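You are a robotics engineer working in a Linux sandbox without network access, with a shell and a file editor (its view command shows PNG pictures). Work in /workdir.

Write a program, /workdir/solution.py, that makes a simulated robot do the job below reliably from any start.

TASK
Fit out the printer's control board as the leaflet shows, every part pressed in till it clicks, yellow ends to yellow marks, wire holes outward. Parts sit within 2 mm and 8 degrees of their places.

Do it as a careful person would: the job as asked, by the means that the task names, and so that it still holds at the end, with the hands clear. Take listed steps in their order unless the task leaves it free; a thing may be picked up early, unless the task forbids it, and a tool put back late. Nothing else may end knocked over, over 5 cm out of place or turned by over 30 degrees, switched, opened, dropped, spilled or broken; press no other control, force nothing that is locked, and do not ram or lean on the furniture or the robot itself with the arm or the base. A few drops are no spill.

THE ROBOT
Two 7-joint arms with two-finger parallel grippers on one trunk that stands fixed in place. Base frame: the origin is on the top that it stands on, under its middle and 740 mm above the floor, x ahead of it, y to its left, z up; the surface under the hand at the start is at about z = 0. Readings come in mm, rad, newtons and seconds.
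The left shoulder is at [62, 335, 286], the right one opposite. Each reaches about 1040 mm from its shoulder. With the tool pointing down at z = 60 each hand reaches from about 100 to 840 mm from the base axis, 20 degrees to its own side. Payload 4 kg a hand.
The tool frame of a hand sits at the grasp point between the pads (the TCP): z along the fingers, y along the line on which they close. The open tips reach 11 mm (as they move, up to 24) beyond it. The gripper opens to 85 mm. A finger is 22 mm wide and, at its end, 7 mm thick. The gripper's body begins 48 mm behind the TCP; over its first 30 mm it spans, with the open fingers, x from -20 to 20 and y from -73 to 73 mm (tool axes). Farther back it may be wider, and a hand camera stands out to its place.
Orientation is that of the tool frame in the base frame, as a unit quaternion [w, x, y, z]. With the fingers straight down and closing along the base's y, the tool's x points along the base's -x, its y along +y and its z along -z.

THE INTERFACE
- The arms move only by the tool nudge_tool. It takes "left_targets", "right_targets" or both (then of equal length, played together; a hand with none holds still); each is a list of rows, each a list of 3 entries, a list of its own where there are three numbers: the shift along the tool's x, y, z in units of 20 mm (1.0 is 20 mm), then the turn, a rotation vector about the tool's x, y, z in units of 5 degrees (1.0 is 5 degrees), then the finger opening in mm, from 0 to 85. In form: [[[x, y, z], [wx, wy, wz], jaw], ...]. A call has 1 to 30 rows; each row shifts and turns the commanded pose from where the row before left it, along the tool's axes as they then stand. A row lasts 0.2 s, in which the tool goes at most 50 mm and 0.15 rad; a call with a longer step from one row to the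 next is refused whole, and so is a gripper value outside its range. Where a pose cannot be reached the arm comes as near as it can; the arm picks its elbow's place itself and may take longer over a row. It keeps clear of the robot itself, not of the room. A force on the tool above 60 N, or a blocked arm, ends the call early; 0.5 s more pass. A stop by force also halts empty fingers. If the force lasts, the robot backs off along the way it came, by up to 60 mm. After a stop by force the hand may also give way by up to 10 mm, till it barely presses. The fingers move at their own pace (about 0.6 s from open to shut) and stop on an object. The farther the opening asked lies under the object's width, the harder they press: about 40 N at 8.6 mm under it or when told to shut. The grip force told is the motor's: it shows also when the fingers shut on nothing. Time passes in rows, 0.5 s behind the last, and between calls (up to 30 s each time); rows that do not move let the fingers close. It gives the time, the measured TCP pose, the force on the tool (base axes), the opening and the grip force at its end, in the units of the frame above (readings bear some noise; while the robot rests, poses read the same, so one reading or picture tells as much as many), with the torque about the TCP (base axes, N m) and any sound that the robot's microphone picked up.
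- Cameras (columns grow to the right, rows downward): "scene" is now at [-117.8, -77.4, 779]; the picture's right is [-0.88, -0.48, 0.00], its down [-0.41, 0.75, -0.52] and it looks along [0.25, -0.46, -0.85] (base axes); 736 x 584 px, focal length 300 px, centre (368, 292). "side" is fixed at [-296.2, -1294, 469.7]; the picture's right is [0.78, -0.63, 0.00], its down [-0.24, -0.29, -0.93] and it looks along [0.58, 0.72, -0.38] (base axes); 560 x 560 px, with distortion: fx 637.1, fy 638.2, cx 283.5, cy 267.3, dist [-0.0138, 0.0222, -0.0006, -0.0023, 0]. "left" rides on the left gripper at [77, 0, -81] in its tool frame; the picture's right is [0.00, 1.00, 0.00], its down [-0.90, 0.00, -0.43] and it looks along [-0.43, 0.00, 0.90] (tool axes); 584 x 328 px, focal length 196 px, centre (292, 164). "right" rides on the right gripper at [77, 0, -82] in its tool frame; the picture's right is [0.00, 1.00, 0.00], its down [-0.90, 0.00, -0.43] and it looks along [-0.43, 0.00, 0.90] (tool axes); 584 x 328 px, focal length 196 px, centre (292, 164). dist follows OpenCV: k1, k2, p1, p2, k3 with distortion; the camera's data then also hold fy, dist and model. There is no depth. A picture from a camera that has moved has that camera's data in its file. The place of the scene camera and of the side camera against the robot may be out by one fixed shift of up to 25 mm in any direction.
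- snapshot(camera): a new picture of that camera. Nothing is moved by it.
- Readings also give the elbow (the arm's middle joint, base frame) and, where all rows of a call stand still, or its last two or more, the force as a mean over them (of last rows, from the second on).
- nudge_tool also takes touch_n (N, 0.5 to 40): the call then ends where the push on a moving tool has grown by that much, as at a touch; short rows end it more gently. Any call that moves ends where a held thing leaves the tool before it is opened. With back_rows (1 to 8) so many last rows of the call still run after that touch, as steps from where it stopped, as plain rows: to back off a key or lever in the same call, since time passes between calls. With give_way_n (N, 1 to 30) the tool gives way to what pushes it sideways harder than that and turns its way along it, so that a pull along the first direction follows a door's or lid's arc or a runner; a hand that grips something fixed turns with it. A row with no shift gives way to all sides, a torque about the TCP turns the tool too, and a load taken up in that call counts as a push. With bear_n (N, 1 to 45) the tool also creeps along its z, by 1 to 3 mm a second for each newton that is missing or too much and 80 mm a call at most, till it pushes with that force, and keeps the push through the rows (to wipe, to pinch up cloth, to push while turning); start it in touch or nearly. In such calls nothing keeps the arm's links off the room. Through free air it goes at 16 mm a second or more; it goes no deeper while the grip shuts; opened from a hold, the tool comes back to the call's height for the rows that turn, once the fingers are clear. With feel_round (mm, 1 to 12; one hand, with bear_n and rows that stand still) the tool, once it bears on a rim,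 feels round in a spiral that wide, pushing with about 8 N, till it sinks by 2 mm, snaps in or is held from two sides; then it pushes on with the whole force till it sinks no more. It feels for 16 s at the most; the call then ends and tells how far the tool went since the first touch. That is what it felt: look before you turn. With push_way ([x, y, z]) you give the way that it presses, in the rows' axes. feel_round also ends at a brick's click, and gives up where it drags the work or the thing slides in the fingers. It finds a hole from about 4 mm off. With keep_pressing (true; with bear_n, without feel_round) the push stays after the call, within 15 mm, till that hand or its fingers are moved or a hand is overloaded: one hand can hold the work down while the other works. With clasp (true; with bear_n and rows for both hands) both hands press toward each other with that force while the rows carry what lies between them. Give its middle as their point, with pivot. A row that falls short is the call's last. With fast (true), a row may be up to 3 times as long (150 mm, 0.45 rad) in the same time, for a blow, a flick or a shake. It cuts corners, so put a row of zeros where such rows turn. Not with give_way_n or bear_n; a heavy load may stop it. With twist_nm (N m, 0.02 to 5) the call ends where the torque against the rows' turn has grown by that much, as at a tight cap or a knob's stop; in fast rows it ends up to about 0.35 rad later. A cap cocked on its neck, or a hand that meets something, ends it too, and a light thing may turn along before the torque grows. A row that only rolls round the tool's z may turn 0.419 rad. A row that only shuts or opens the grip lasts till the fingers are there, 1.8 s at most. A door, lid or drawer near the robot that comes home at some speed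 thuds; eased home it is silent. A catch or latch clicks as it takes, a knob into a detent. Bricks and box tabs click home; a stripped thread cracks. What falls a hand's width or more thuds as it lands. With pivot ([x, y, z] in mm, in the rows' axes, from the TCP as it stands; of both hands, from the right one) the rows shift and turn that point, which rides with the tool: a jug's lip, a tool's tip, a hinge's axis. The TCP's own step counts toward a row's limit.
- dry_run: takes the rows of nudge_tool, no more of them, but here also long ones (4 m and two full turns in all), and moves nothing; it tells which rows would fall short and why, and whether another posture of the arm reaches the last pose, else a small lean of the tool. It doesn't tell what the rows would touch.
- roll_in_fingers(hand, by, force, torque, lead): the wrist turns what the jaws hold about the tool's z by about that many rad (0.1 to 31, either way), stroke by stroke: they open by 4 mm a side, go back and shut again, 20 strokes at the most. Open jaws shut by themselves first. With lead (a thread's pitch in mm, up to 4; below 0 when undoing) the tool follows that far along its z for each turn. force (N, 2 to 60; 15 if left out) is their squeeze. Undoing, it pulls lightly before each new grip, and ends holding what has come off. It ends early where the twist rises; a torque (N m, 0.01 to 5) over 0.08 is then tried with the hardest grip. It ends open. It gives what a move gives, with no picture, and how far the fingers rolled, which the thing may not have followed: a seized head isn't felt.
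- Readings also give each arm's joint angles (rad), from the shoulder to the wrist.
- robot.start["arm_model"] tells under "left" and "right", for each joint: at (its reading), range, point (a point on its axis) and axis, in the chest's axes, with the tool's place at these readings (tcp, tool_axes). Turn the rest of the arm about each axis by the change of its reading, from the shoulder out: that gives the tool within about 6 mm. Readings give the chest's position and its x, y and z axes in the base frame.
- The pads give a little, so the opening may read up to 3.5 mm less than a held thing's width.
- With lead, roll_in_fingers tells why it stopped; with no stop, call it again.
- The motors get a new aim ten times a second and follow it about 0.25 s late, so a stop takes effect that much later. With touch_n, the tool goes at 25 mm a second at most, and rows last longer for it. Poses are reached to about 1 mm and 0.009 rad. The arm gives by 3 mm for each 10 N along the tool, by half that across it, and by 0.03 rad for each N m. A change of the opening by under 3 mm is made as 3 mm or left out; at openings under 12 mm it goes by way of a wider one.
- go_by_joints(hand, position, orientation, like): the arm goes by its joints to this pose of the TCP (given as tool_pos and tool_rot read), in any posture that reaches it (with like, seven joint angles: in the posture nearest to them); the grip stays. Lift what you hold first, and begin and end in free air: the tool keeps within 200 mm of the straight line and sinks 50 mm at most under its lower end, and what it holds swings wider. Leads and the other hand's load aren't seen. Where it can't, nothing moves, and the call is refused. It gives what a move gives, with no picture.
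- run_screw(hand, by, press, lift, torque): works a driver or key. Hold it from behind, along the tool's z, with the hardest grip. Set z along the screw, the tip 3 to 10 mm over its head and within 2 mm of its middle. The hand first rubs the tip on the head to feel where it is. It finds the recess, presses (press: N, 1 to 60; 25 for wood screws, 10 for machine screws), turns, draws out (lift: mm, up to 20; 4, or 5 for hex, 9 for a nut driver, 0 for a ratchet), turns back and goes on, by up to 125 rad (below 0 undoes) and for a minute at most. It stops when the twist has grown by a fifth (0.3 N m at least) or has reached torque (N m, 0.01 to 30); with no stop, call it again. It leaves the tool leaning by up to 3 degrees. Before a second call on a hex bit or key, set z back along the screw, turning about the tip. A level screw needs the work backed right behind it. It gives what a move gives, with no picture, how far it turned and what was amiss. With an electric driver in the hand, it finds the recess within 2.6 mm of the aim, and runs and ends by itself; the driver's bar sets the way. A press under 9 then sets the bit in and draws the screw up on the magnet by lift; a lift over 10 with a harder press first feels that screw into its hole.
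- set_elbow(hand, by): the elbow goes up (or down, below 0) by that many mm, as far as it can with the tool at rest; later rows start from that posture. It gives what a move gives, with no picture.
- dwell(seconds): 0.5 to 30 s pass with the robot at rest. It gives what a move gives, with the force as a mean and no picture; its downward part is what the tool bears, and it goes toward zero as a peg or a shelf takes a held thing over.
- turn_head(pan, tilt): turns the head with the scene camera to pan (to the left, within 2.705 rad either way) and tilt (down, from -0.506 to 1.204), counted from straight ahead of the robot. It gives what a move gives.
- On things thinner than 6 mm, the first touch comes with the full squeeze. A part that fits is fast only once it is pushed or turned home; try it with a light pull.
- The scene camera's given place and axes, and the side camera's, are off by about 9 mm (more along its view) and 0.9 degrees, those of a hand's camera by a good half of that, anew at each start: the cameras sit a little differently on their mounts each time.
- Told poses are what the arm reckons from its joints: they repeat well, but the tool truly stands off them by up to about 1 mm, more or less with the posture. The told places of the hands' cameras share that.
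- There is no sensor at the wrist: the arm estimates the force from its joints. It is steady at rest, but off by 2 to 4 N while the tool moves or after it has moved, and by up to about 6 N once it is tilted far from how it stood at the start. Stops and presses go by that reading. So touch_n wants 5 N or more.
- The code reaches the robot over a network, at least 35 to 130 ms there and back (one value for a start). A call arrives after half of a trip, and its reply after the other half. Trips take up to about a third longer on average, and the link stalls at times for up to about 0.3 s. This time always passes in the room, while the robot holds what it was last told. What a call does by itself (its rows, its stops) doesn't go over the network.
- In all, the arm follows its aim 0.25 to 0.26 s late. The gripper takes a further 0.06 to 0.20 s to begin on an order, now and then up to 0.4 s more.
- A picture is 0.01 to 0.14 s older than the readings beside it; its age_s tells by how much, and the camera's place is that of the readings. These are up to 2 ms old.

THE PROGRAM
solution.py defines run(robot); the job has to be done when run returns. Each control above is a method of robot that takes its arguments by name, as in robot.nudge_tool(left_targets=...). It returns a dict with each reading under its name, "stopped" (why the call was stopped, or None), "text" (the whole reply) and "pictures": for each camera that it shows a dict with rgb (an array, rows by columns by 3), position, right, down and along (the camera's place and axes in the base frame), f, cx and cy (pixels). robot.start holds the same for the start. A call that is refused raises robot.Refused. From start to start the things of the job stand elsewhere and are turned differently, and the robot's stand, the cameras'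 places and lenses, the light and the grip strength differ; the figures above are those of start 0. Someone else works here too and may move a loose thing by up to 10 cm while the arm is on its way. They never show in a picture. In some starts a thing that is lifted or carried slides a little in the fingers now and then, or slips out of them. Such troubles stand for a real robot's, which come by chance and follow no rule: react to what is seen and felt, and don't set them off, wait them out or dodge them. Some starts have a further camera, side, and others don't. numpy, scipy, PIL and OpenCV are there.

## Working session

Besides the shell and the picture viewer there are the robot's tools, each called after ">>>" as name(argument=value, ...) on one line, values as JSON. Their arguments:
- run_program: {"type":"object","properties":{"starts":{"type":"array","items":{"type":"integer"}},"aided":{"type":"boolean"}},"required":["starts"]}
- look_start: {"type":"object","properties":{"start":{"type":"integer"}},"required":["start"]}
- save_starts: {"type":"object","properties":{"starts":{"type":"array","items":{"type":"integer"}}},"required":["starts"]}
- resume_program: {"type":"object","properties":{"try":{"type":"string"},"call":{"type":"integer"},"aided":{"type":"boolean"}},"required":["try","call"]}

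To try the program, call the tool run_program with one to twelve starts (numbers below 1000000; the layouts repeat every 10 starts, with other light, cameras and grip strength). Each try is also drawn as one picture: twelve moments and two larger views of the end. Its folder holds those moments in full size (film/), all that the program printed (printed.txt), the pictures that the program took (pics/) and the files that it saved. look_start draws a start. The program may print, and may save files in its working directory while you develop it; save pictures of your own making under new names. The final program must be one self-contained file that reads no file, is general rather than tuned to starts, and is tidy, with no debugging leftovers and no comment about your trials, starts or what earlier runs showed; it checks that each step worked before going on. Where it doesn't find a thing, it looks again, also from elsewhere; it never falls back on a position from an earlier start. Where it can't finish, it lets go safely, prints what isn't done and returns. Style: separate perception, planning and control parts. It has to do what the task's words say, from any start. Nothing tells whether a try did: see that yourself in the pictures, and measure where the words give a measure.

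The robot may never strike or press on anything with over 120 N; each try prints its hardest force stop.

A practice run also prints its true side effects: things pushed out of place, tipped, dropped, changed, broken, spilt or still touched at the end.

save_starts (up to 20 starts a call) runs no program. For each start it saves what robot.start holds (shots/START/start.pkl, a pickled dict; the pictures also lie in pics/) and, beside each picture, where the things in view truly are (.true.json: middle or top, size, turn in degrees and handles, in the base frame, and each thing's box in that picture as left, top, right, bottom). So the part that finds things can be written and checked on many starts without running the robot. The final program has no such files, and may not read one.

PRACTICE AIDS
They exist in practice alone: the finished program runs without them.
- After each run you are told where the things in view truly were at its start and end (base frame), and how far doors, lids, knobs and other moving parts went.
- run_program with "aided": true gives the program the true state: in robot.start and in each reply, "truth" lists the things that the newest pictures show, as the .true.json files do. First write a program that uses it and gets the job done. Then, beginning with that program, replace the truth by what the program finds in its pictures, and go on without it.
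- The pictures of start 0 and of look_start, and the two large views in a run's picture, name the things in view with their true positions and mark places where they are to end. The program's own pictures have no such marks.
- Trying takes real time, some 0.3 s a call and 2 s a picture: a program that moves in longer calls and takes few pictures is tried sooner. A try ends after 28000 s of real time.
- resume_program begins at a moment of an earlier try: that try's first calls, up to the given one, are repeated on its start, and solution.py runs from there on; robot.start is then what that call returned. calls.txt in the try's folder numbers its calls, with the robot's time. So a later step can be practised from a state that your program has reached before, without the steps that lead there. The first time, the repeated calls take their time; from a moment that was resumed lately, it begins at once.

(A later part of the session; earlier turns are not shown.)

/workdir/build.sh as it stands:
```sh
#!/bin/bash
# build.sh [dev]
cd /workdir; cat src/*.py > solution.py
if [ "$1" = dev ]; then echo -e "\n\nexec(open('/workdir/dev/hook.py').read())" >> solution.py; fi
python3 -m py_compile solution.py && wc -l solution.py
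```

```bash
cd /workdir; for s in 160 163; do echo == $s; grep -n "LEAVING\|SOCKET\|!!!\| MOVE" runs/046_start$s/log.txt | grep -A3 "LEAVING\|!!!" | cut -c1-170; done
```

```text
== 160
137:   LEAVING X (np.float64(0.12033372638303612), np.float64(3.1675695983963053)) False
141:!!! X: the stepper driver did not click in
157:  SOCKET stepper driver [30, 31, 32] expl 0.61 [-0.2  0.1  1.1  0.4  0.5 -0.4] 1.0s TRUE stepper driver d[ 0.2 -0.1  0.8] yaw-91.0 tilt0
158: MOVE d012_plan X stepper driver [ 280.8 -419.9   40.2] right h1 tilt 12>12 cost 4.9 [4. 4.] [ 404. -524.] 1.5s pad [-0.2 -0.  22.5]
179: MOVE d017_plan X stepper driver [ 404.2 -524.5   11. ] right h1 tilt 12>12 cost 0.8 [4. 4.] SEAT 0.3s pad [ 0.2  0.  22.5]
186:!!! X: the stepper driver no longer lies as it was seen
199: MOVE d021_plan X stepper driver [ 407.4 -407.9   10.9] right h2 tilt 16>64 cost 10.1 [4.  2.4] [  39.7 -737.5] 1.7s pad [-5.   0.  21.1]
230: MOVE d026_plan X stepper driver [  44.  -740.6    7.3] right h0 tilt 60>40 cost 3.2 [3.  3.7] SEAT 0.1s pad [-4.2 -0.  26.9]
277: MOVE d030_plan Y stepper driver [ 423.7 -364.8    7.3] right h0 tilt 0>0 cost 11.7 [3.8 3.8] [ 119.5 -664.5] 1.4s pad [-9.8 -0.  20.9]
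--
351:!!! Y: the fingers did not close rightly on the stepper driver
367: MOVE d045_plan Y stepper driver [ 321.9 -327.7   10.8] right h2 tilt 20>60 cost 8.9 [4.  2.2] [ 120.9 -668. ] 1.5s pad [-4.6  0.  21.5]
394: MOVE d050_plan Y stepper driver [ 116.1 -668.7    7.3] right h0 tilt 64>36 cost 3.1 [2.8 4. ] SEAT 0.1s pad [-4.6 -0.  26.5]
483: MOVE d059_plan Z1 stepper driver [ 435.  -600.2    9.8] right h3 tilt 2>2 cost 14.4 [1.9 4. ] [ 380. -423.] 1.5s pad [-6.6  0.  30.9]
--
562:   LEAVING Z1 (np.float64(0.5442407505615957), np.float64(3.1696333219872592)) False
566:!!! Z1: the stepper driver did not click in
577:  SOCKET stepper driver [95, 96, 97] expl 0.59 [-0.2 -0.   1.4  1.2  0.7 -0.6] 1.5s TRUE stepper driver d[0.2 0.1 0.5] yaw-90.0 tilt0
578: MOVE d073_plan Z1 stepper driver [ 280.8 -480.1   40.5] right h1 tilt 9>8 cost 4.6 [4. 4.] [ 380. -428.] 1.6s pad [ 0.2  0.  21.7]
602: MOVE d078_plan Z1 stepper driver [ 379.9 -428.5   11. ] right h1 tilt 8>8 cost 0.7 [4. 4.] SEAT 0.3s pad [ 0.2  0.  21.7]
--
1049:   LEAVING 20A (np.float64(0.47066765970350144), np.float64(0.34531049976741457)) False
1053:!!! 20A: the 20 A fuse did not click in
1064:  SOCKET 20 A fuse [165, 166, 167] expl -4.41 [ 0.2  1.3 -0.2 12.7  2.3  0.2] 0.6s TRUE blade fuse d[ -0.3 -12.6  -5.5] yaw90.0 tilt112
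1421: MOVE rough d146_shift 20 A fuse [ 241.  -461.4   32.1] right tilt 40 w 19.2 cost 5.4 [ 117.5 -473.3] 3.5s TRUE blade fuse d[-0.  -0.6 -0.1] yaw90.0 tilt112
1445: MOVE d148_plan 20A 20 A fuse [ 118.4 -474.     2.3] right h0 tilt 55>32 cost 4.3 [2.  3.4] SEAT 0.3s pad [-8.6  0.  24.8]
--
1557:   LEAVING RELAY (np.float64(0.3963918980330103), np.float64(-0.07489429171619832)) False
1561:!!! RELAY: the relay did not click in
1572:  SOCKET relay [278, 279, 280] expl -0.49 [  3.1   0.3  -1.3  -4.4 -15.    4.3] 1.7s TRUE plug-in relay d[-1.8 35.3 -3.2] yaw90.0 tilt90
1611: MOVE rough d163_shift relay [ 238.5 -474.1   33.4] right tilt 20 w 19.2 cost 3.7 [ 376.4 -479.5] 3.7s TRUE plug-in relay d[0.5 0.1 0.6] yaw90.0 tilt90
1637: MOVE d165_plan RELAY relay [ 380.6 -476.2    7.9] right h0 tilt 34>56 cost 3.7 [2.7 2.2] SEAT 0.1s pad [ 2.6  0.  26. ]
--
1752:   LEAVING RADIO (np.float64(0.40377636127226635), np.float64(0.274073505614691)) False
1756:!!! RADIO: the radio module did not click in
1774:  SOCKET radio module [310, 311, 312] expl 0.77 [ 0.4  0.   3.1  1.4 19.7 -0.1] 1.8s TRUE radio module d[ 0.  -0.1  0.8] yaw-90.0 tilt19
1775: MOVE d179_plan RADIO radio module [ 242.  -549.9   39.2] right h3 tilt 4>16 cost 4.9 [2.3 4. ] [ 380. -476.] 2.0s pad [ 1.   0.  22.5]
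1800: MOVE d184_plan RADIO radio module [ 379.2 -476.1    8.1] right h2 tilt 4>4 cost 0.7 [4. 4.] SEAT 0.3s pad [-0.2 -0.  21.3]
--
1964:   LEAVING BED (np.float64(0.5582049069396848), np.float64(3.9477421858755335)) False
1968:!!! BED: the wide terminal block did not click in
1982:  SOCKET wide terminal block [338, 339, 340] expl 0.87 [ 0.2 -0.1  1.5  0.1 -1.5 -0.6] 1.2s TRUE wide terminal block d[-0.2 -0.  -0.1] yaw-90.0 tilt0
1983: MOVE d202_plan BED wide terminal block [ 197.2 -458.    40.1] right h0 tilt 44>46 cost 6.2 [4. 4.] [ 118.1 -473.9] 0.8s pad [ 1.   0.  22.9]
2006: MOVE d207_plan BED wide terminal block [ 116.1 -476.4   11.2] right h0 tilt 46>44 cost 1.4 [3.7 4. ] SEAT 0.1s pad [ 1.4  0.  21.7]
--
2085:   LEAVING HOT END (np.float64(0.3567117696651116), np.float64(0.5383746052395431)) False
2089:!!! HOT END: the narrow terminal block did not click in
2104:  SOCKET narrow terminal block [356, 357, 358] expl -2.17 [ 1.  -0.6  6.7 -8.3 -1.  -9. ] 0.9s TRUE plug-in relay d[41.  -7.9 -6.3] yaw-90.0 tilt2
2135: MOVE d219_plan HOT END narrow terminal block [ 346.  -608.1    5.9] right h0 tilt 34>56 cost 2.7 [2.2 4. ] SEAT 0.1s pad [ 3.4  0.  23.7]
2217: MOVE d226_plan FAN narrow terminal block [ 118.  -450.7    6.1] right h0 tilt 42>42 cost 12.3 [3.1 3.1] [ 356. -335.] 1.3s pad [-7.   0.  22.5]
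--
2424:   LEAVING FANS (np.float64(0.3179207494284531), np.float64(4.452716651095422)) False
2428:!!! FANS: the fan bridge did not click in
2441:  SOCKET fan bridge [404, 405, 406] expl 0.86 [0.1 0.2 1.1 0.2 0.  0.2] 15.7s TRUE fan bridge d[-0.1 -0.2  0.8] yaw-90.0 tilt0
2442: MOVE d249_plan FANS fan bridge [ 281.1 -479.8   46.2] right h0 tilt 12>12 cost 5.1 [4. 4.] [ 380. -476.] 1.1s pad [-0.2 -0.  20. ]
2467: MOVE d254_plan FANS fan bridge [ 379.5 -476.6   19.5] right h0 tilt 8>8 cost 1.0 [4. 4.] SEAT 0.3s pad [ 0.2  0.  20.8]
2521:!!! All parts are fitted.
2522:!!! real 10 troubles 2306s cpu 467s sim 2999s views 417 calls 1789 mem 479
== 163
313:!!! Z1: the left hand lost its part
338: MOVE d033_plan Z1 stepper driver [  44.6 -595.8    7.1] right h0 tilt 64>36 cost 3.4 [2.6 4. ] SEAT 0.1s pad [-4.6  0.  26.5]
382:   LEAVING Z1 (np.float64(0.4340512056472959), np.float64(3.4053466786837987)) False
386:!!! Z1: the stepper driver did not click in
401:  SOCKET stepper driver [57, 58, 59] expl 0.47 [-0.2  0.   0.9  0.4  0.8 -1.4] 1.3s TRUE stepper driver d[ 0.3 -0.1  1. ] yaw-91.0 tilt0
402: MOVE d037_plan Z1 stepper driver [ 280.7 -179.9   40. ] right h1 tilt 5>4 cost 4.9 [4. 4.] [ 380. -116.] 1.6s pad [ 0.2  0.  21.3]
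426: MOVE d042_plan Z1 stepper driver [ 379.8 -115.9   11. ] right h1 tilt 8>8 cost 0.7 [4. 4.] SEAT 0.4s pad [ 0.2  0.  21.7]
--
526:!!! Y: the right hand lost its part
537: MOVE d058_plan Y stepper driver [212.6 179.4   7.1] right h2 tilt 0>0 cost 11.2 [3.8 3.8] [ 382.5 -120.3] 1.5s pad [ 0.2  0.  19.5]
562: MOVE d063_plan Y stepper driver [ 380.4 -115.5    7.3] right h0 tilt 60>40 cost 7.1 [3.3 4. ] [ 380. -140.] 1.3s pad [-4.6 -0.  26.9]
589: MOVE d068_plan Y stepper driver [ 381.1 -138.7   11. ] right h1 tilt 4>4 cost 0.7 [4. 4.] SEAT 0.4s pad [ 0.2  0.  21.3]
--
701:   LEAVING X (np.float64(0.5752468386178973), np.float64(-1.7066227262844826)) False
705:!!! X: the stepper driver did not click in
722:  SOCKET stepper driver [105, 106, 107] expl -0.14 [-1.   2.6 -1.5 24.2  4.7 -4.9] 1.3s TRUE stepper driver d[ -0.1 -13.7   0.8] yaw-90.0 tilt45
743: MOVE d078_plan X stepper driver [ 279.9 -132.3   38.2] right h0 tilt 5>44 cost 7.0 [2.3 4. ] [ 380. -188.] 1.6s pad [ 5.8  0.  27.3]
785: MOVE d084_plan X stepper driver [ 379.9 -188.    10.7] right h1 tilt 0>0 cost 0.6 [4. 4.] SEAT 0.4s pad [ 0.2  0.  21.3]
--
915:   LEAVING 20A (np.float64(0.10491145375831414), np.float64(0.03386971014065665)) False
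919:!!! 20A: the 20 A fuse did not click in
931:  SOCKET 20 A fuse [140, 141, 142] expl -0.73 [ 0.8 -2.6  1.4 -0.8 -2.3 -2.4] 1.5s TRUE blade fuse d[-0.4 -8.6 -3.2] yaw-90.0 tilt180
968: MOVE rough d106_shift 20 A fuse [ 240.5 -160.6   35.5] right tilt 20 w 19.0 cost 3.6 [ 380. -188.] 3.4s TRUE blade fuse d[ 0.5 -0.4  0.5] yaw-90.0 tilt180
994: MOVE d108_plan 20A 20 A fuse [ 379.9 -187.6    9.8] right h0 tilt 28>65 cost 15.4 [1.9 1.9] [  40.9 -475.2] 0.8s pad [-7.4 -0.  27.6]
--
1444:   LEAVING RELAY (np.float64(0.23587132796537302), np.float64(0.2210837173461755)) False
1448:!!! RELAY: the relay did not click in
1460:  SOCKET relay [230, 231, 232] expl -3.63 [  1.7  -0.1  -2.5  -1.8 -11.1  -0.2] 1.1s TRUE plug-in relay d[-0.7 26.8 -2. ] yaw-90.0 tilt90
1499: MOVE rough d151_shift relay [ 238.8 -182.7   33.4] right tilt 10 w 19.1 cost 3.9 [ 377.5 -183.7] 4.0s TRUE plug-in relay d[ 0.2 -0.3  0.6] yaw-90.0 tilt90
1527: MOVE d153_plan RELAY relay [ 378.8 -187.8    7.7] right h0 tilt 30>60 cost 2.8 [2.2 2.4] SEAT 0.1s pad [-3.8 -0.  25.2]
--
1634:   LEAVING RADIO (np.float64(0.6930707350251775), np.float64(0.6515519550485074)) False
1638:!!! RADIO: the radio module did not click in
1656:  SOCKET radio module [258, 259, 260] expl 0.18 [ 2.1 -0.5  2.9 -2.7 -4.3  1.6] 0.9s TRUE radio module d[1.2 0.3 2.9] yaw-89.0 tilt37
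1675: MOVE d163_plan RADIO radio module [ 244.1 -249.8   41.5] right h3 tilt 22>16 cost 6.1 [2.2 3.8] [332. -20.] 2.9s pad [-1.8  0.  22.1]
1697: MOVE d168_plan RADIO radio module [332.2 -19.7   8.1] right h2 tilt 28>28 cost 1.8 [2.4 3.8] SEAT 0.5s pad [-0.2 -0.  22.1]
--
1887:   LEAVING HOT END (np.float64(0.44963468773403936), np.float64(0.9307253396215991)) False
1891:!!! HOT END: the narrow terminal block did not click in
1908:  SOCKET narrow terminal block [295, 296, 297] expl 0.70 [ 0.  -0.1  1.2 -0.9 -1.3  2.2] 0.5s TRUE narrow terminal block d[ 0.1 -0.1  0.2] yaw-88.0 tilt0
1909: MOVE d187_plan HOT END narrow terminal block [ 196.9 -201.9   39.8] right h0 tilt 49>42 cost 7.0 [4.  2.2] [ 115.2 -214.9] 1.0s pad [ 5.   0.  22.9]
1933: MOVE d192_plan HOT END narrow terminal block [ 116.5 -211.3    6.1] right h0 tilt 42>48 cost 1.8 [2.2 4. ] SEAT 0.1s pad [-5.   0.  22.9]
--
1995:!!! BED: the right hand lost its part
2012: MOVE d200_plan BED wide terminal block [221.  -58.3   9.8] right h1 tilt 9>6 cost 6.1 [2.3 4. ] [ 380.8 -118.9] 0.9s pad [ 0.2  0.  25. ]
2035: MOVE d205_plan BED wide terminal block [ 380.5 -116.     6.8] right h1 tilt 50>40 cost 2.1 [2.6 2.3] SEAT 0.1s pad [-3.4 -0.  25. ]
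2049:!!! BED: the right hand lost its part
2073: MOVE d209_plan BED wide terminal block [ 365.5 -185.5    6.8] right h1 tilt 50>40 cost 2.3 [3.1 2.3] SEAT 0.1s pad [-3.8 -0.  25. ]
2110:   LEAVING BED (np.float64(0.40160809122953184), np.float64(3.8778499747361685)) False
2114:!!! BED: the wide terminal block did not click in
2129:  SOCKET wide terminal block [328, 329, 330] expl 0.81 [-0.2  0.1  1.  -0.2 -0.2 -0.2] 0.8s TRUE wide terminal block d[ 0.3 -0.2  0.2] yaw-90.0 tilt0
2130: MOVE d213_plan BED wide terminal block [ 196.7 -157.8   39.8] right h0 tilt 44>46 cost 6.1 [4.  3.7] [ 114.5 -190.6] 1.2s pad [-1.4  0.  21.7]
2157: MOVE d218_plan BED wide terminal block [ 114.9 -188.6   11.2] right h0 tilt 42>48 cost 1.4 [3.7 4. ] SEAT 0.1s pad [-1.   0.  21.7]
--
2432:   LEAVING FANS (np.float64(0.43702797350095735), np.float64(3.8649012428365808)) False
2436:!!! FANS: the fan bridge did not click in
2448:  SOCKET fan bridge [375, 376, 377] expl 0.82 [ 0.4 -0.3  0.8  0.2 -0.3 -0. ] 16.7s TRUE fan bridge d[-0.1  0.2  1.2] yaw-90.0 tilt0
2449: MOVE d249_plan FANS fan bridge [ 281.1 -180.2   45.8] right h0 tilt 8>8 cost 5.2 [4. 4.] [ 380. -164.] 1.2s pad [ 0.2  0.  20.8]
2474: MOVE d254_plan FANS fan bridge [ 380.  -163.8   19.5] right h0 tilt 8>8 cost 1.0 [4. 4.] SEAT 0.3s pad [ 0.2  0.  20.8]
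2528:!!! All parts are fitted.
2529:!!! real 12 troubles 2548s cpu 523s sim 3366s views 388 calls 1816 mem 498
```

```bash
cd /workdir && grep -n "pop" runs/04[016]_start*/log.txt | cut -c1-220 | head -20; echo; grep -ho "'heard': '[^']*'" runs/04[016]_start*/log.txt | sort | uniq -c | sort -rn | head; ./build.sh && cp solution.py dev/solution_047.py && cp dev/extra_045.py dev/extra.py; grep -c "exec(" solution.py; awk 'length>140' solution.py | wc -l
```

```text
    390 'heard': 'snap'
3595 solution.py
0
4
```

>>> run_program(starts=[173,174,175,176,177,178,179,180,181,182,183,190])

```text
start 173: the program ran to its end; ended at 1945 s after 1069 calls; force stops 0; side effects: none; picture: runs/047_start173/film.png
truly, at the start (base frame, mm): stepper driver middle [65.0, -97.0, 7.0], turned 60.0 degrees; stepper driver middle [399.0, -196.0, 7.0], turned 65.0 degrees; stepper driver middle [349.0, -132.0, 11.0], turned 84.0 degrees; stepper driver middle [78.0, -144.0, 11.0], turned 159.0 degrees; extruder driver middle [100.0, 106.0, 7.0], turned -18.0 degrees; blade fuse middle [361.0, -349.0, 3.0], turned 127.0 degrees; blade fuse middle [337.0, -35.0, 3.0], turned 133.0 degrees; blade fuse middle [75.0, -422.0, 3.0], turned -148.0 degrees; wide terminal block middle [222.0, -58.0, 10.0], turned 151.0 degrees; wide terminal block middle [299.0, -343.0, 7.0], turned -35.0 degrees; narrow terminal block middle [387.0, 7.0, 6.0], turned -88.0 degrees; narrow terminal block middle [354.0, -287.0, 6.0], turned -6.0 degrees; plug-in relay middle [106.0, -208.0, 8.0], turned 90.0 degrees; radio module middle [62.0, -198.0, 8.0], turned -70.0 degrees; fan bridge middle [319.0, -482.0, 16.0], turned 89.0 degrees; leaflet middle [538.0, -89.0, 133.0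], turned -85.0 degrees
truly, at the end (base frame, mm): stepper driver middle [281.0, -210.0, 40.0], turned -90.0 degrees; stepper driver middle [281.0, -150.0, 40.0], turned -91.0 degrees; stepper driver middle [281.0, -180.0, 40.0], turned -90.0 degrees; stepper driver middle [281.0, -120.0, 40.0], turned -91.0 degrees; extruder driver middle [281.0, -240.0, 40.0], turned -90.0 degrees; blade fuse middle [241.0, -102.0, 38.0], turned 90.0 degrees; blade fuse middle [241.0, -126.0, 38.0], turned 90.0 degrees; blade fuse middle [241.0, -150.0, 38.0], turned 90.0 degrees; wide terminal block middle [197.0, -114.0, 39.0], turned -90.0 degrees; wide terminal block middle [197.0, -158.0, 39.0], turned -90.0 degrees; narrow terminal block middle [197.0, -202.0, 39.0], turned -90.0 degrees; narrow terminal block middle [197.0, -242.0, 39.0], turned -90.0 degrees; plug-in relay middle [239.0, -210.0, 39.0], turned 90.0 degrees; radio module middle [241.0, -250.0, 36.0], turned -90.0 degrees; fan bridge middle [281.0, -180.0, 46.0], turned 90.0 degrees; fan duct middle [305.0, 870.0, 7.0], turned -90.0 degrees
All parts are fitted.

start 174: the program ran to its end; ended at 1969 s after 1052 calls; force stops 0; side effects: none; picture: runs/047_start174/film.png
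truly, at the start (base frame, mm): stepper driver middle [185.0, -63.0, 13.0], turned 72.0 degrees; stepper driver middle [289.0, 10.0, 7.0], turned 148.0 degrees; stepper driver middle [81.0, -32.0, 11.0], turned 149.0 degrees; stepper driver middle [316.0, -261.0, 15.0], turned 115.0 degrees; extruder driver middle [312.0, 124.0, 7.0], turned -70.0 degrees; blade fuse middle [351.0, -561.0, 3.0], turned -81.0 degrees; blade fuse middle [373.0, 136.0, 3.0], turned -115.0 degrees; blade fuse middle [220.0, -543.0, 3.0], turned -169.0 degrees; wide terminal block middle [360.0, -193.0, 7.0], turned -138.0 degrees; wide terminal block middle [172.0, -570.0, 7.0], turned 66.0 degrees; narrow terminal block middle [321.0, 200.0, 6.0], turned 175.0 degrees; narrow terminal block middle [362.0, -291.0, 6.0], turned 155.0 degrees; plug-in relay middle [103.0, 136.0, 8.0], turned -55.0 degrees; radio module middle [140.0, -112.0, 8.0], turned -90.0 degrees; fan bridge middle [360.0, -428.0, 16.0], turned 75.0 degrees; leaflet middle [498.0, -106.0, 133.0], turned -91.0 degrees
truly, at the end (base frame, mm): stepper driver middle [281.0, -210.0, 40.0], turned -90.0 degrees; stepper driver middle [281.0, -150.0, 40.0], turned -91.0 degrees; stepper driver middle [281.0, -120.0, 40.0], turned -90.0 degrees; stepper driver middle [281.0, -180.0, 40.0], turned -90.0 degrees; extruder driver middle [281.0, -240.0, 40.0], turned -91.0 degrees; blade fuse middle [241.0, -102.0, 38.0], turned 90.0 degrees; blade fuse middle [241.0, -126.0, 38.0], turned 90.0 degrees; blade fuse middle [241.0, -150.0, 38.0], turned 90.0 degrees; wide terminal block middle [197.0, -158.0, 39.0], turned -89.0 degrees; wide terminal block middle [197.0, -114.0, 39.0], turned -90.0 degrees; narrow terminal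 block middle [197.0, -242.0, 39.0], turned -89.0 degrees; narrow terminal block middle [197.0, -202.0, 39.0], turned -90.0 degrees; plug-in relay middle [239.0, -210.0, 39.0], turned 90.0 degrees; radio module middle [241.0, -250.0, 36.0], turned -90.0 degrees; fan bridge middle [281.0, -180.0, 46.0], turned 90.0 degrees; new fan middle [205.0, 600.0, 8.0], turned -82.0 degrees
FAN: the narrow terminal block no longer lies as it was seen
All parts are fitted.

start 175: the program ran to its end; ended at 2029 s after 1121 calls; force stops 0; side effects: none; picture: runs/047_start175/film.png
truly, at the start (base frame, mm): stepper driver middle [88.0, -97.0, 7.0], turned -170.0 degrees; stepper driver middle [141.0, -421.0, 15.0], turned 41.0 degrees; stepper driver middle [63.0, -581.0, 11.0], turned 127.0 degrees; stepper driver middle [39.0, -777.0, 11.0], turned -99.0 degrees; extruder driver middle [-13.0, -227.0, 7.0], turned 139.0 degrees; blade fuse middle [277.0, -384.0, 3.0], turned 17.0 degrees; blade fuse middle [27.0, -169.0, 3.0], turned 122.0 degrees; blade fuse middle [29.0, -821.0, 3.0], turned 142.0 degrees; wide terminal block middle [306.0, -585.0, 7.0], turned -86.0 degrees; wide terminal block middle [75.0, -702.0, 7.0], turned -127.0 degrees; narrow terminal block middle [-16.0, -365.0, 6.0], turned -20.0 degrees; narrow terminal block middle [269.0, -791.0, 6.0], turned 111.0 degrees; plug-in relay middle [320.0, -397.0, 8.0], turned 175.0 degrees; radio module middle [57.0, -513.0, 8.0], turned -116.0 degrees; fan bridge middle [320.0, -797.0, 16.0], turned 90.0 degrees; thing middle [505.0, -70.0, 83.0], turned 90.0 degrees
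truly, at the end (base frame, mm): stepper driver middle [231.0, -560.0, 40.0], turned -90.0 degrees; stepper driver middle [231.0, -530.0, 40.0], turned -89.0 degrees; stepper driver middle [231.0, -500.0, 40.0], turned -90.0 degrees; stepper driver middle [231.0, -470.0, 40.0], turned -90.0 degrees; extruder driver middle [231.0, -590.0, 40.0], turned -90.0 degrees; blade fuse middle [191.0, -452.0, 38.0], turned -90.0 degrees; blade fuse middle [191.0, -476.0, 38.0], turned -90.0 degrees; blade fuse middle [191.0, -500.0, 38.0], turned -90.0 degrees; wide terminal block middle [147.0, -508.0, 39.0], turned -89.0 degrees; wide terminal block middle [147.0, -464.0, 39.0], turned -90.0 degrees; narrow terminal block middle [147.0, -592.0, 39.0], turned -90.0 degrees; narrow terminal block middle [147.0, -552.0, 39.0], turned -89.0 degrees; plug-in relay middle [189.0, -560.0, 39.0], turned -90.0 degrees; radio module middle [191.0, -600.0, 36.0], turned -90.0 degrees; fan bridge middle [231.0, -530.0, 46.0], turned 90.0 degrees; parts holder middle [170.0, -770.0, 7.0], turned -90.0 degrees
X: the stepper driver no longer lies as it was seen
E: the right hand lost its part
FANS: the right hand lost its part
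All parts are fitted.

start 176: the program ran to its end; ended at 1956 s after 1032 calls; force stops 0; side effects: none; picture: runs/047_start176/film.png
truly, at the start (base frame, mm): stepper driver middle [239.0, -309.0, 7.0], turned 153.0 degrees; stepper driver middle [54.0, -410.0, 7.0], turned 51.0 degrees; stepper driver middle [52.0, -470.0, 11.0], turned 41.0 degrees; stepper driver middle [346.0, -506.0, 11.0], turned -74.0 degrees; extruder driver middle [272.0, -255.0, 7.0], turned -98.0 degrees; blade fuse middle [64.0, -521.0, 3.0], turned 17.0 degrees; blade fuse middle [306.0, -630.0, 3.0], turned 50.0 degrees; blade fuse middle [203.0, -652.0, 6.0], turned -70.0 degrees; wide terminal block middle [299.0, -418.0, 7.0], turned 137.0 degrees; wide terminal block middle [41.0, -746.0, 7.0], turned -100.0 degrees; narrow terminal block middle [4.0, -570.0, 6.0], turned -2.0 degrees; narrow terminal block middle [19.0, -667.0, 6.0], turned -91.0 degrees; plug-in relay middle [279.0, -490.0, 8.0], turned -84.0 degrees; radio module middle [270.0, -584.0, 12.0], turned 165.0 degrees; fan bridge middle [320.0, -752.0, 16.0], turned -85.0 degrees; thing middle [505.0, -70.0, 83.0], turned 90.0 degrees
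truly, at the end (base frame, mm): stepper driver middle [231.0, -470.0, 40.0], turned -90.0 degrees; stepper driver middle [231.0, -530.0, 40.0], turned -90.0 degrees; stepper driver middle [231.0, -560.0, 40.0], turned -90.0 degrees; stepper driver middle [231.0, -500.0, 40.0], turned -90.0 degrees; extruder driver middle [231.0, -590.0, 40.0], turned -90.0 degrees; blade fuse middle [191.0, -452.0, 38.0], turned -90.0 degrees; blade fuse middle [191.0, -476.0, 38.0], turned -90.0 degrees; blade fuse middle [191.0, -500.0, 38.0], turned -90.0 degrees; wide terminal block middle [147.0, -508.0, 39.0], turned -90.0 degrees; wide terminal block middle [147.0, -464.0, 39.0], turned -90.0 degrees; narrow terminal block middle [147.0, -592.0, 39.0], turned -90.0 degrees; narrow terminal block middle [147.0, -552.0, 39.0], turned -90.0 degrees; plug-in relay middle [189.0, -560.0, 39.0], turned -90.0 degrees; radio module middle [191.0, -600.0, 36.0], turned -90.0 degrees; fan bridge middle [231.0, -530.0, 46.0], turned 90.0 degrees; parts holder middle [170.0, -770.0, 7.0], turned -90.0 degrees
RADIO: the fingers did not close rightly on the radio module
FANS: the fan bridge no longer lies as it was seen
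All parts are fitted.

start 177: the program ran to its end; ended at 2338 s after 1279 calls; force stops 0; side effects: none; picture: runs/047_start177/film.png
truly, at the start (base frame, mm): stepper driver middle [106.0, 161.0, 7.0], turned -85.0 degrees; stepper driver middle [398.0, 40.0, 7.0], turned 85.0 degrees; stepper driver middle [326.0, -113.0, 11.0], turned 131.0 degrees; stepper driver middle [439.0, -415.0, 11.0], turned -122.0 degrees; extruder driver middle [109.0, 2.0, 7.0], turned 119.0 degrees; blade fuse middle [298.0, -466.0, 3.0], turned 92.0 degrees; blade fuse middle [147.0, -167.0, 3.0], turned -135.0 degrees; blade fuse middle [375.0, -451.0, 3.0], turned 93.0 degrees; wide terminal block middle [394.0, -123.0, 7.0], turned -136.0 degrees; wide terminal block middle [105.0, -210.0, 7.0], turned 154.0 degrees; narrow terminal block middle [329.0, 102.0, 6.0], turned -55.0 degrees; narrow terminal block middle [355.0, -174.0, 6.0], turned -107.0 degrees; plug-in relay middle [93.0, 45.0, 8.0], turned -19.0 degrees; radio module middle [389.0, -334.0, 8.0], turned -31.0 degrees; fan bridge middle [43.0, -482.0, 16.0], turned -93.0 degrees; thing middle [524.0, -620.0, 83.0], turned 90.0 degrees
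truly, at the end (base frame, mm): stepper driver middle [281.0, -120.0, 40.0], turned -90.0 degrees; stepper driver middle [281.0, -210.0, 40.0], turned -90.0 degrees; stepper driver middle [281.0, -180.0, 40.0], turned -91.0 degrees; stepper driver middle [281.0, -150.0, 40.0], turned -89.0 degrees; extruder driver middle [281.0, -240.0, 40.0], turned -90.0 degrees; blade fuse middle [241.0, -102.0, 38.0], turned 90.0 degrees; blade fuse middle [241.0, -126.0, 38.0], turned 90.0 degrees; blade fuse middle [241.0, -150.0, 38.0], turned 90.0 degrees; wide terminal block middle [197.0, -158.0, 39.0], turned -89.0 degrees; wide terminal block middle [197.0, -114.0, 39.0], turned -89.0 degrees; narrow terminal block middle [197.0, -202.0, 39.0], turned -90.0 degrees; narrow terminal block middle [197.0, -242.0, 39.0], turned -90.0 degrees; plug-in relay middle [239.0, -210.0, 39.0], turned 91.0 degrees; radio module middle [241.0, -250.0, 36.0], turned -90.0 degrees; fan bridge middle [281.0, -180.0, 46.0], turned -90.0 degrees; broken fan middle [305.0, 600.0, 8.0], turned -102.0 degrees
Y: the right hand lost its part
X: the right hand lost its part
RELAY: the relay did not click in
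All parts are fitted.

start 178: the program ran to its end; ended at 2421 s after 1307 calls; force stops 0; side effects: none; picture: runs/047_start178/film.png
truly, at the start (base frame, mm): stepper driver middle [355.0, -41.0, 7.0], turned 164.0 degrees; stepper driver middle [134.0, -71.0, 7.0], turned 16.0 degrees; stepper driver middle [206.0, -311.0, 11.0], turned -170.0 degrees; stepper driver middle [117.0, -147.0, 11.0], turned -22.0 degrees; extruder driver middle [112.0, -222.0, 7.0], turned -85.0 degrees; blade fuse middle [380.0, -485.0, 3.0], turned 90.0 degrees; blade fuse middle [303.0, -70.0, 11.0], turned 176.0 degrees; blade fuse middle [350.0, -167.0, 3.0], turned 79.0 degrees; wide terminal block middle [405.0, -190.0, 7.0], turned -110.0 degrees; wide terminal block middle [395.0, -340.0, 7.0], turned -104.0 degrees; narrow terminal block middle [129.0, -265.0, 6.0], turned -10.0 degrees; narrow terminal block middle [141.0, -385.0, 6.0], turned -74.0 degrees; plug-in relay middle [131.0, 171.0, 8.0], turned 29.0 degrees; radio module middle [336.0, -287.0, 8.0], turned 90.0 degrees; fan bridge middle [307.0, -430.0, 20.0], turned -85.0 degrees; thing middle [524.0, -620.0, 83.0], turned 90.0 degrees
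truly, at the end (base frame, mm): stepper driver middle [281.0, -210.0, 40.0], turned -90.0 degrees; stepper driver middle [281.0, -180.0, 40.0], turned -90.0 degrees; stepper driver middle [281.0, -150.0, 40.0], turned -90.0 degrees; stepper driver middle [281.0, -120.0, 40.0], turned -90.0 degrees; extruder driver middle [281.0, -240.0, 40.0], turned -90.0 degrees; blade fuse middle [241.0, -102.0, 38.0], turned 90.0 degrees; blade fuse middle [241.0, -126.0, 38.0], turned 90.0 degrees; blade fuse middle [241.0, -150.0, 38.0], turned 90.0 degrees; wide terminal block middle [197.0, -158.0, 39.0], turned -90.0 degrees; wide terminal block middle [197.0, -114.0, 39.0], turned -90.0 degrees; narrow terminal block middle [197.0, -242.0, 39.0], turned -90.0 degrees; narrow terminal block middle [197.0, -202.0, 39.0], turned -90.0 degrees; plug-in relay middle [240.0, -210.0, 40.0], turned -90.0 degrees; radio module middle [241.0, -250.0, 36.0], turned -90.0 degrees; fan bridge middle [281.0, -180.0, 46.0], turned -90.0 degrees; new fan middle [205.0, 600.0, 8.0], turned -82.0 degrees
Z2: the stepper driver no longer lies as it was seen
RADIO: the radio module did not click in
RADIO: the radio module did not click in
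RADIO: the left hand lost its hold
HOT END: the right hand lost its part
FANS: the right hand lost its part
All parts are fitted.

start 179: the program ran to its end; ended at 2525 s after 1365 calls; force stops 0; side effects: none; picture: runs/047_start179/film.png
truly, at the start (base frame, mm): stepper driver middle [336.0, -83.0, 7.0], turned -161.0 degrees; stepper driver middle [62.0, -26.0, 7.0], turned -135.0 degrees; stepper driver middle [395.0, -118.0, 11.0], turned 44.0 degrees; stepper driver middle [329.0, -255.0, 11.0], turned -117.0 degrees; extruder driver middle [151.0, -114.0, 7.0], turned 76.0 degrees; blade fuse middle [347.0, 13.0, 3.0], turned 165.0 degrees; blade fuse middle [44.0, -252.0, 3.0], turned -162.0 degrees; wide terminal block middle [334.0, 141.0, 7.0], turned -4.0 degrees; wide terminal block middle [385.0, -252.0, 7.0], turned 122.0 degrees; narrow terminal block middle [306.0, 75.0, 6.0], turned 87.0 degrees; narrow terminal block middle [358.0, -185.0, 6.0], turned 154.0 degrees; plug-in relay middle [141.0, 207.0, 8.0], turned 74.0 degrees; radio module middle [243.0, -350.0, 16.0], turned 89.0 degrees; fan bridge middle [371.0, -547.0, 16.0], turned -72.0 degrees; leaflet middle [540.0, -164.0, 133.0], turned -94.0 degrees; thing middle [524.0, -620.0, 83.0], turned 90.0 degrees
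truly, at the end (base frame, mm): stepper driver middle [281.0, -180.0, 40.0], turned -90.0 degrees; stepper driver middle [281.0, -150.0, 40.0], turned -90.0 degrees; stepper driver middle [281.0, -120.0, 40.0], turned -90.0 degrees; stepper driver middle [281.0, -210.0, 40.0], turned -91.0 degrees; extruder driver middle [281.0, -240.0, 40.0], turned -91.0 degrees; blade fuse middle [241.0, -126.0, 38.0], turned 90.0 degrees; blade fuse middle [241.0, -150.0, 38.0], turned 90.0 degrees; wide terminal block middle [197.0, -114.0, 39.0], turned -90.0 degrees; wide terminal block middle [197.0, -158.0, 39.0], turned -90.0 degrees; narrow terminal block middle [197.0, -242.0, 39.0], turned -90.0 degrees; narrow terminal block middle [197.0, -202.0, 39.0], turned -89.0 degrees; plug-in relay middle [239.0, -210.0, 39.0], turned 90.0 degrees; radio module middle [241.0, -250.0, 36.0], turned -90.0 degrees; fan bridge middle [281.0, -180.0, 46.0], turned -90.0 degrees
E: the extruder driver no longer lies as it was seen
Z2: the right hand lost its part
Z1: the right hand lost its part
RADIO: the radio module did not click in
FAN: the narrow terminal block no longer lies as it was seen
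All parts are fitted.

start 180: the program ran to its end; ended at 2039 s after 1179 calls; force stops 0; side effects: none; picture: runs/047_start180/film.png
truly, at the start (base frame, mm): stepper driver middle [417.0, -192.0, 7.0], turned 49.0 degrees; stepper driver middle [424.0, -365.0, 7.0], turned 24.0 degrees; stepper driver middle [408.0, -408.0, 11.0], turned 83.0 degrees; stepper driver middle [322.0, -328.0, 11.0], turned 50.0 degrees; extruder driver middle [333.0, -113.0, 7.0], turned -85.0 degrees; blade fuse middle [375.0, -690.0, 3.0], turned 108.0 degrees; blade fuse middle [358.0, -498.0, 3.0], turned -17.0 degrees; blade fuse middle [182.0, -902.0, 3.0], turned -89.0 degrees; wide terminal block middle [367.0, -305.0, 7.0], turned -101.0 degrees; wide terminal block middle [89.0, -889.0, 7.0], turned 110.0 degrees; narrow terminal block middle [114.0, -608.0, 6.0], turned 147.0 degrees; narrow terminal block middle [347.0, -608.0, 6.0], turned 30.0 degrees; plug-in relay middle [92.0, -133.0, 8.0], turned -164.0 degrees; radio module middle [46.0, -510.0, 8.0], turned 140.0 degrees; fan bridge middle [383.0, -822.0, 16.0], turned -95.0 degrees; thing middle [555.0, -20.0, 83.0], turned 90.0 degrees
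truly, at the end (base frame, mm): stepper driver middle [281.0, -420.0, 40.0], turned -90.0 degrees; stepper driver middle [281.0, -450.0, 40.0], turned -91.0 degrees; stepper driver middle [281.0, -510.0, 40.0], turned -90.0 degrees; stepper driver middle [281.0, -480.0, 40.0], turned -91.0 degrees; extruder driver middle [281.0, -540.0, 40.0], turned -91.0 degrees; blade fuse middle [241.0, -402.0, 38.0], turned -90.0 degrees; blade fuse middle [241.0, -426.0, 38.0], turned -90.0 degrees; blade fuse middle [241.0, -450.0, 38.0], turned -90.0 degrees; wide terminal block middle [197.0, -414.0, 39.0], turned -91.0 degrees; wide terminal block middle [197.0, -458.0, 39.0], turned -90.0 degrees; narrow terminal block middle [197.0, -502.0, 39.0], turned -90.0 degrees; narrow terminal block middle [197.0, -542.0, 39.0], turned -90.0 degrees; plug-in relay middle [239.0, -510.0, 39.0], turned -90.0 degrees; radio module middle [241.0, -550.0, 36.0], turned -90.0 degrees; fan bridge middle [281.0, -480.0, 46.0], turned 90.0 degrees; parts holder middle [220.0, -720.0, 7.0], turned -90.0 degrees
20A: the 20 A fuse did not click in
HOT END: the right hand lost its part
All parts are fitted.

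start 181: the program ran to its end; ended at 1738 s after 943 calls; force stops 0; side effects: none; picture: runs/047_start181/film.png
truly, at the start (base frame, mm): stepper driver middle [218.0, -186.0, 7.0], turned -101.0 degrees; stepper driver middle [55.0, -91.0, 7.0], turned 119.0 degrees; stepper driver middle [431.0, -813.0, 11.0], turned -129.0 degrees; stepper driver middle [19.0, -624.0, 11.0], turned -20.0 degrees; extruder driver middle [345.0, -246.0, 7.0], turned 77.0 degrees; blade fuse middle [343.0, -751.0, 3.0], turned -54.0 degrees; blade fuse middle [256.0, -383.0, 3.0], turned 179.0 degrees; blade fuse middle [261.0, -810.0, 3.0], turned -92.0 degrees; wide terminal block middle [32.0, -414.0, 7.0], turned 93.0 degrees; wide terminal block middle [113.0, -662.0, 7.0], turned -99.0 degrees; narrow terminal block middle [5.0, -539.0, 6.0], turned 94.0 degrees; narrow terminal block middle [366.0, -820.0, 6.0], turned 19.0 degrees; plug-in relay middle [349.0, -496.0, 8.0], turned -48.0 degrees; radio module middle [46.0, -569.0, 8.0], turned 148.0 degrees; fan bridge middle [329.0, -624.0, 16.0], turned -87.0 degrees; thing middle [505.0, -70.0, 83.0], turned 90.0 degrees
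truly, at the end (base frame, mm): stepper driver middle [231.0, -500.0, 40.0], turned -90.0 degrees; stepper driver middle [231.0, -530.0, 40.0], turned -90.0 degrees; stepper driver middle [442.0, -831.0, 9.0], turned 135.0 degrees; stepper driver middle [231.0, -470.0, 40.0], turned -90.0 degrees; extruder driver middle [231.0, -590.0, 40.0], turned -90.0 degrees; blade fuse middle [191.0, -452.0, 38.0], turned -90.0 degrees; blade fuse middle [191.0, -476.0, 38.0], turned -90.0 degrees; blade fuse middle [191.0, -500.0, 38.0], turned -90.0 degrees; wide terminal block middle [147.0, -508.0, 39.0], turned -90.0 degrees; wide terminal block middle [147.0, -464.0, 39.0], turned -91.0 degrees; narrow terminal block middle [147.0, -552.0, 39.0], turned -90.0 degrees; narrow terminal block middle [147.0, -592.0, 39.0], turned -91.0 degrees; plug-in relay middle [189.0, -560.0, 39.0], turned -90.0 degrees; radio module middle [191.0, -600.0, 36.0], turned -90.0 degrees; fan bridge middle [231.0, -530.0, 46.0], turned 90.0 degrees; parts holder middle [170.0, -770.0, 7.0], turned -90.0 degrees
X: the fingers closed beside the stepper driver
Z2: the fingers closed beside the stepper driver
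Z2: the right hand found no way to [ 422. -804.   62.]
Z2: the right hand found no way to [ 422. -804.   62.]
Z2: the right hand found no way to [ 422. -804.   62.]
Z2: the right hand found no way to [ 422. -804.   62.]
Z2: the right hand found no way to [ 422. -804.   62.]
Z2: the right hand found no way to [ 422. -804.   62.]
Z2: the right hand found no way to [ 422. -804.   62.]
Z2: the right hand found no way to [ 422. -804.   62.]
Z2: the right hand found no way to [ 422. -804.   62.]
Not fitted: Z2 (stepper driver)

start 182: the program ran to its end; ended at 2161 s after 1139 calls; force stops 0; side effects: none; picture: runs/047_start182/film.png
truly, at the start (base frame, mm): stepper driver middle [373.0, -98.0, 7.0], turned 26.0 degrees; stepper driver middle [372.0, -69.0, 7.0], turned -14.0 degrees; stepper driver middle [130.0, -297.0, 11.0], turned -73.0 degrees; stepper driver middle [345.0, -282.0, 11.0], turned -130.0 degrees; extruder driver middle [126.0, 142.0, 7.0], turned 161.0 degrees; blade fuse middle [148.0, -395.0, 3.0], turned 29.0 degrees; blade fuse middle [127.0, -42.0, 3.0], turned -173.0 degrees; blade fuse middle [96.0, -395.0, 3.0], turned 143.0 degrees; wide terminal block middle [98.0, -122.0, 7.0], turned 68.0 degrees; wide terminal block middle [450.0, -563.0, 7.0], turned -34.0 degrees; narrow terminal block middle [389.0, -181.0, 6.0], turned 104.0 degrees; narrow terminal block middle [355.0, -655.0, 6.0], turned 152.0 degrees; plug-in relay middle [133.0, -190.0, 8.0], turned 79.0 degrees; radio module middle [160.0, -656.0, 8.0], turned 46.0 degrees; fan bridge middle [333.0, -499.0, 20.0], turned -90.0 degrees; leaflet middle [555.0, -187.0, 133.0], turned -100.0 degrees
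truly, at the end (base frame, mm): stepper driver middle [281.0, -310.0, 40.0], turned -90.0 degrees; stepper driver middle [281.0, -280.0, 40.0], turned -90.0 degrees; stepper driver middle [281.0, -250.0, 40.0], turned -90.0 degrees; stepper driver middle [281.0, -220.0, 40.0], turned -91.0 degrees; extruder driver middle [281.0, -340.0, 40.0], turned -90.0 degrees; blade fuse middle [241.0, -202.0, 38.0], turned 90.0 degrees; blade fuse middle [241.0, -226.0, 38.0], turned 90.0 degrees; blade fuse middle [241.0, -250.0, 38.0], turned 90.0 degrees; wide terminal block middle [197.0, -214.0, 39.0], turned -90.0 degrees; wide terminal block middle [197.0, -258.0, 39.0], turned -89.0 degrees; narrow terminal block middle [197.0, -342.0, 39.0], turned -90.0 degrees; narrow terminal block middle [197.0, -302.0, 39.0], turned -91.0 degrees; plug-in relay middle [239.0, -310.0, 39.0], turned 90.0 degrees; radio module middle [241.0, -350.0, 36.0], turned -90.0 degrees; fan bridge middle [281.0, -280.0, 46.0], turned 90.0 degrees; parts holder middle [220.0, -520.0, 7.0], turned -90.0 degrees
RELAY: the relay no longer lies as it was seen
POWER: the right hand lost its part
All parts are fitted.

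start 183: the program ran to its end; ended at 2053 s after 1081 calls; force stops 0; side effects: none; picture: runs/047_start183/film.png
truly, at the start (base frame, mm): stepper driver middle [65.0, -97.0, 7.0], turned 60.0 degrees; stepper driver middle [399.0, -196.0, 7.0], turned 65.0 degrees; stepper driver middle [349.0, -131.0, 11.0], turned 84.0 degrees; stepper driver middle [78.0, -144.0, 11.0], turned 159.0 degrees; extruder driver middle [100.0, 106.0, 7.0], turned -18.0 degrees; blade fuse middle [361.0, -349.0, 3.0], turned 127.0 degrees; blade fuse middle [337.0, -35.0, 3.0], turned 133.0 degrees; wide terminal block middle [222.0, -58.0, 10.0], turned 151.0 degrees; wide terminal block middle [299.0, -343.0, 7.0], turned -35.0 degrees; narrow terminal block middle [387.0, 7.0, 6.0], turned -88.0 degrees; narrow terminal block middle [354.0, -287.0, 6.0], turned -6.0 degrees; plug-in relay middle [106.0, -208.0, 8.0], turned 90.0 degrees; radio module middle [62.0, -198.0, 8.0], turned -70.0 degrees; fan bridge middle [319.0, -482.0, 16.0], turned 89.0 degrees; leaflet middle [538.0, -89.0, 133.0], turned -85.0 degrees; thing middle [525.0, -620.0, 83.0], turned 90.0 degrees
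truly, at the end (base frame, mm): stepper driver middle [281.0, -210.0, 40.0], turned -90.0 degrees; stepper driver middle [281.0, -150.0, 40.0], turned -90.0 degrees; stepper driver middle [281.0, -120.0, 40.0], turned -91.0 degrees; stepper driver middle [281.0, -180.0, 40.0], turned -91.0 degrees; extruder driver middle [281.0, -240.0, 40.0], turned -90.0 degrees; blade fuse middle [241.0, -102.0, 38.0], turned 90.0 degrees; blade fuse middle [241.0, -126.0, 38.0], turned 90.0 degrees; blade fuse middle [241.0, -150.0, 38.0], turned 90.0 degrees; wide terminal block middle [197.0, -114.0, 39.0], turned -90.0 degrees; wide terminal block middle [197.0, -158.0, 39.0], turned -90.0 degrees; narrow terminal block middle [197.0, -202.0, 39.0], turned -90.0 degrees; narrow terminal block middle [197.0, -242.0, 39.0], turned -90.0 degrees; plug-in relay middle [239.0, -210.0, 40.0], turned 90.0 degrees; radio module middle [241.0, -250.0, 36.0], turned -90.0 degrees; fan bridge middle [281.0, -180.0, 46.0], turned 90.0 degrees; broken fan middle [305.0, 600.0, 8.0], turned -102.0 degrees
All parts are fitted.

start 190: the program ran to its end; ended at 1806 s after 1052 calls; force stops 0; side effects: none; picture: runs/047_start190/film.png
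truly, at the start (base frame, mm): stepper driver middle [417.0, -192.0, 7.0], turned 49.0 degrees; stepper driver middle [424.0, -365.0, 7.0], turned 24.0 degrees; stepper driver middle [408.0, -408.0, 11.0], turned 83.0 degrees; stepper driver middle [322.0, -328.0, 11.0], turned 50.0 degrees; extruder driver middle [333.0, -113.0, 7.0], turned -85.0 degrees; blade fuse middle [375.0, -690.0, 3.0], turned 108.0 degrees; blade fuse middle [358.0, -498.0, 3.0], turned -17.0 degrees; blade fuse middle [182.0, -902.0, 3.0], turned -89.0 degrees; wide terminal block middle [367.0, -305.0, 7.0], turned -101.0 degrees; wide terminal block middle [89.0, -889.0, 7.0], turned 110.0 degrees; narrow terminal block middle [114.0, -608.0, 6.0], turned 147.0 degrees; narrow terminal block middle [347.0, -608.0, 6.0], turned 30.0 degrees; plug-in relay middle [92.0, -133.0, 8.0], turned -164.0 degrees; radio module middle [46.0, -510.0, 8.0], turned 140.0 degrees; fan bridge middle [383.0, -822.0, 16.0], turned -95.0 degrees; leaflet middle [549.0, -432.0, 133.0], turned -87.0 degrees
truly, at the end (base frame, mm): stepper driver middle [281.0, -510.0, 40.0], turned -90.0 degrees; stepper driver middle [281.0, -450.0, 40.0], turned -90.0 degrees; stepper driver middle [281.0, -420.0, 40.0], turned -90.0 degrees; stepper driver middle [281.0, -480.0, 40.0], turned -89.0 degrees; extruder driver middle [281.0, -540.0, 40.0], turned -89.0 degrees; blade fuse middle [241.0, -402.0, 38.0], turned -90.0 degrees; blade fuse middle [241.0, -426.0, 38.0], turned -90.0 degrees; blade fuse middle [241.0, -450.0, 38.0], turned -90.0 degrees; wide terminal block middle [197.0, -414.0, 39.0], turned -90.0 degrees; wide terminal block middle [197.0, -458.0, 39.0], turned -90.0 degrees; narrow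 terminal block middle [197.0, -542.0, 39.0], turned -90.0 degrees; narrow terminal block middle [197.0, -502.0, 39.0], turned -90.0 degrees; plug-in relay middle [239.0, -510.0, 39.0], turned -89.0 degrees; radio module middle [241.0, -550.0, 36.0], turned -90.0 degrees; fan bridge middle [281.0, -480.0, 46.0], turned 90.0 degrees; parts holder middle [220.0, -720.0, 7.0], turned -90.0 degrees
Z2: the stepper driver did not click in
All parts are fitted.
```

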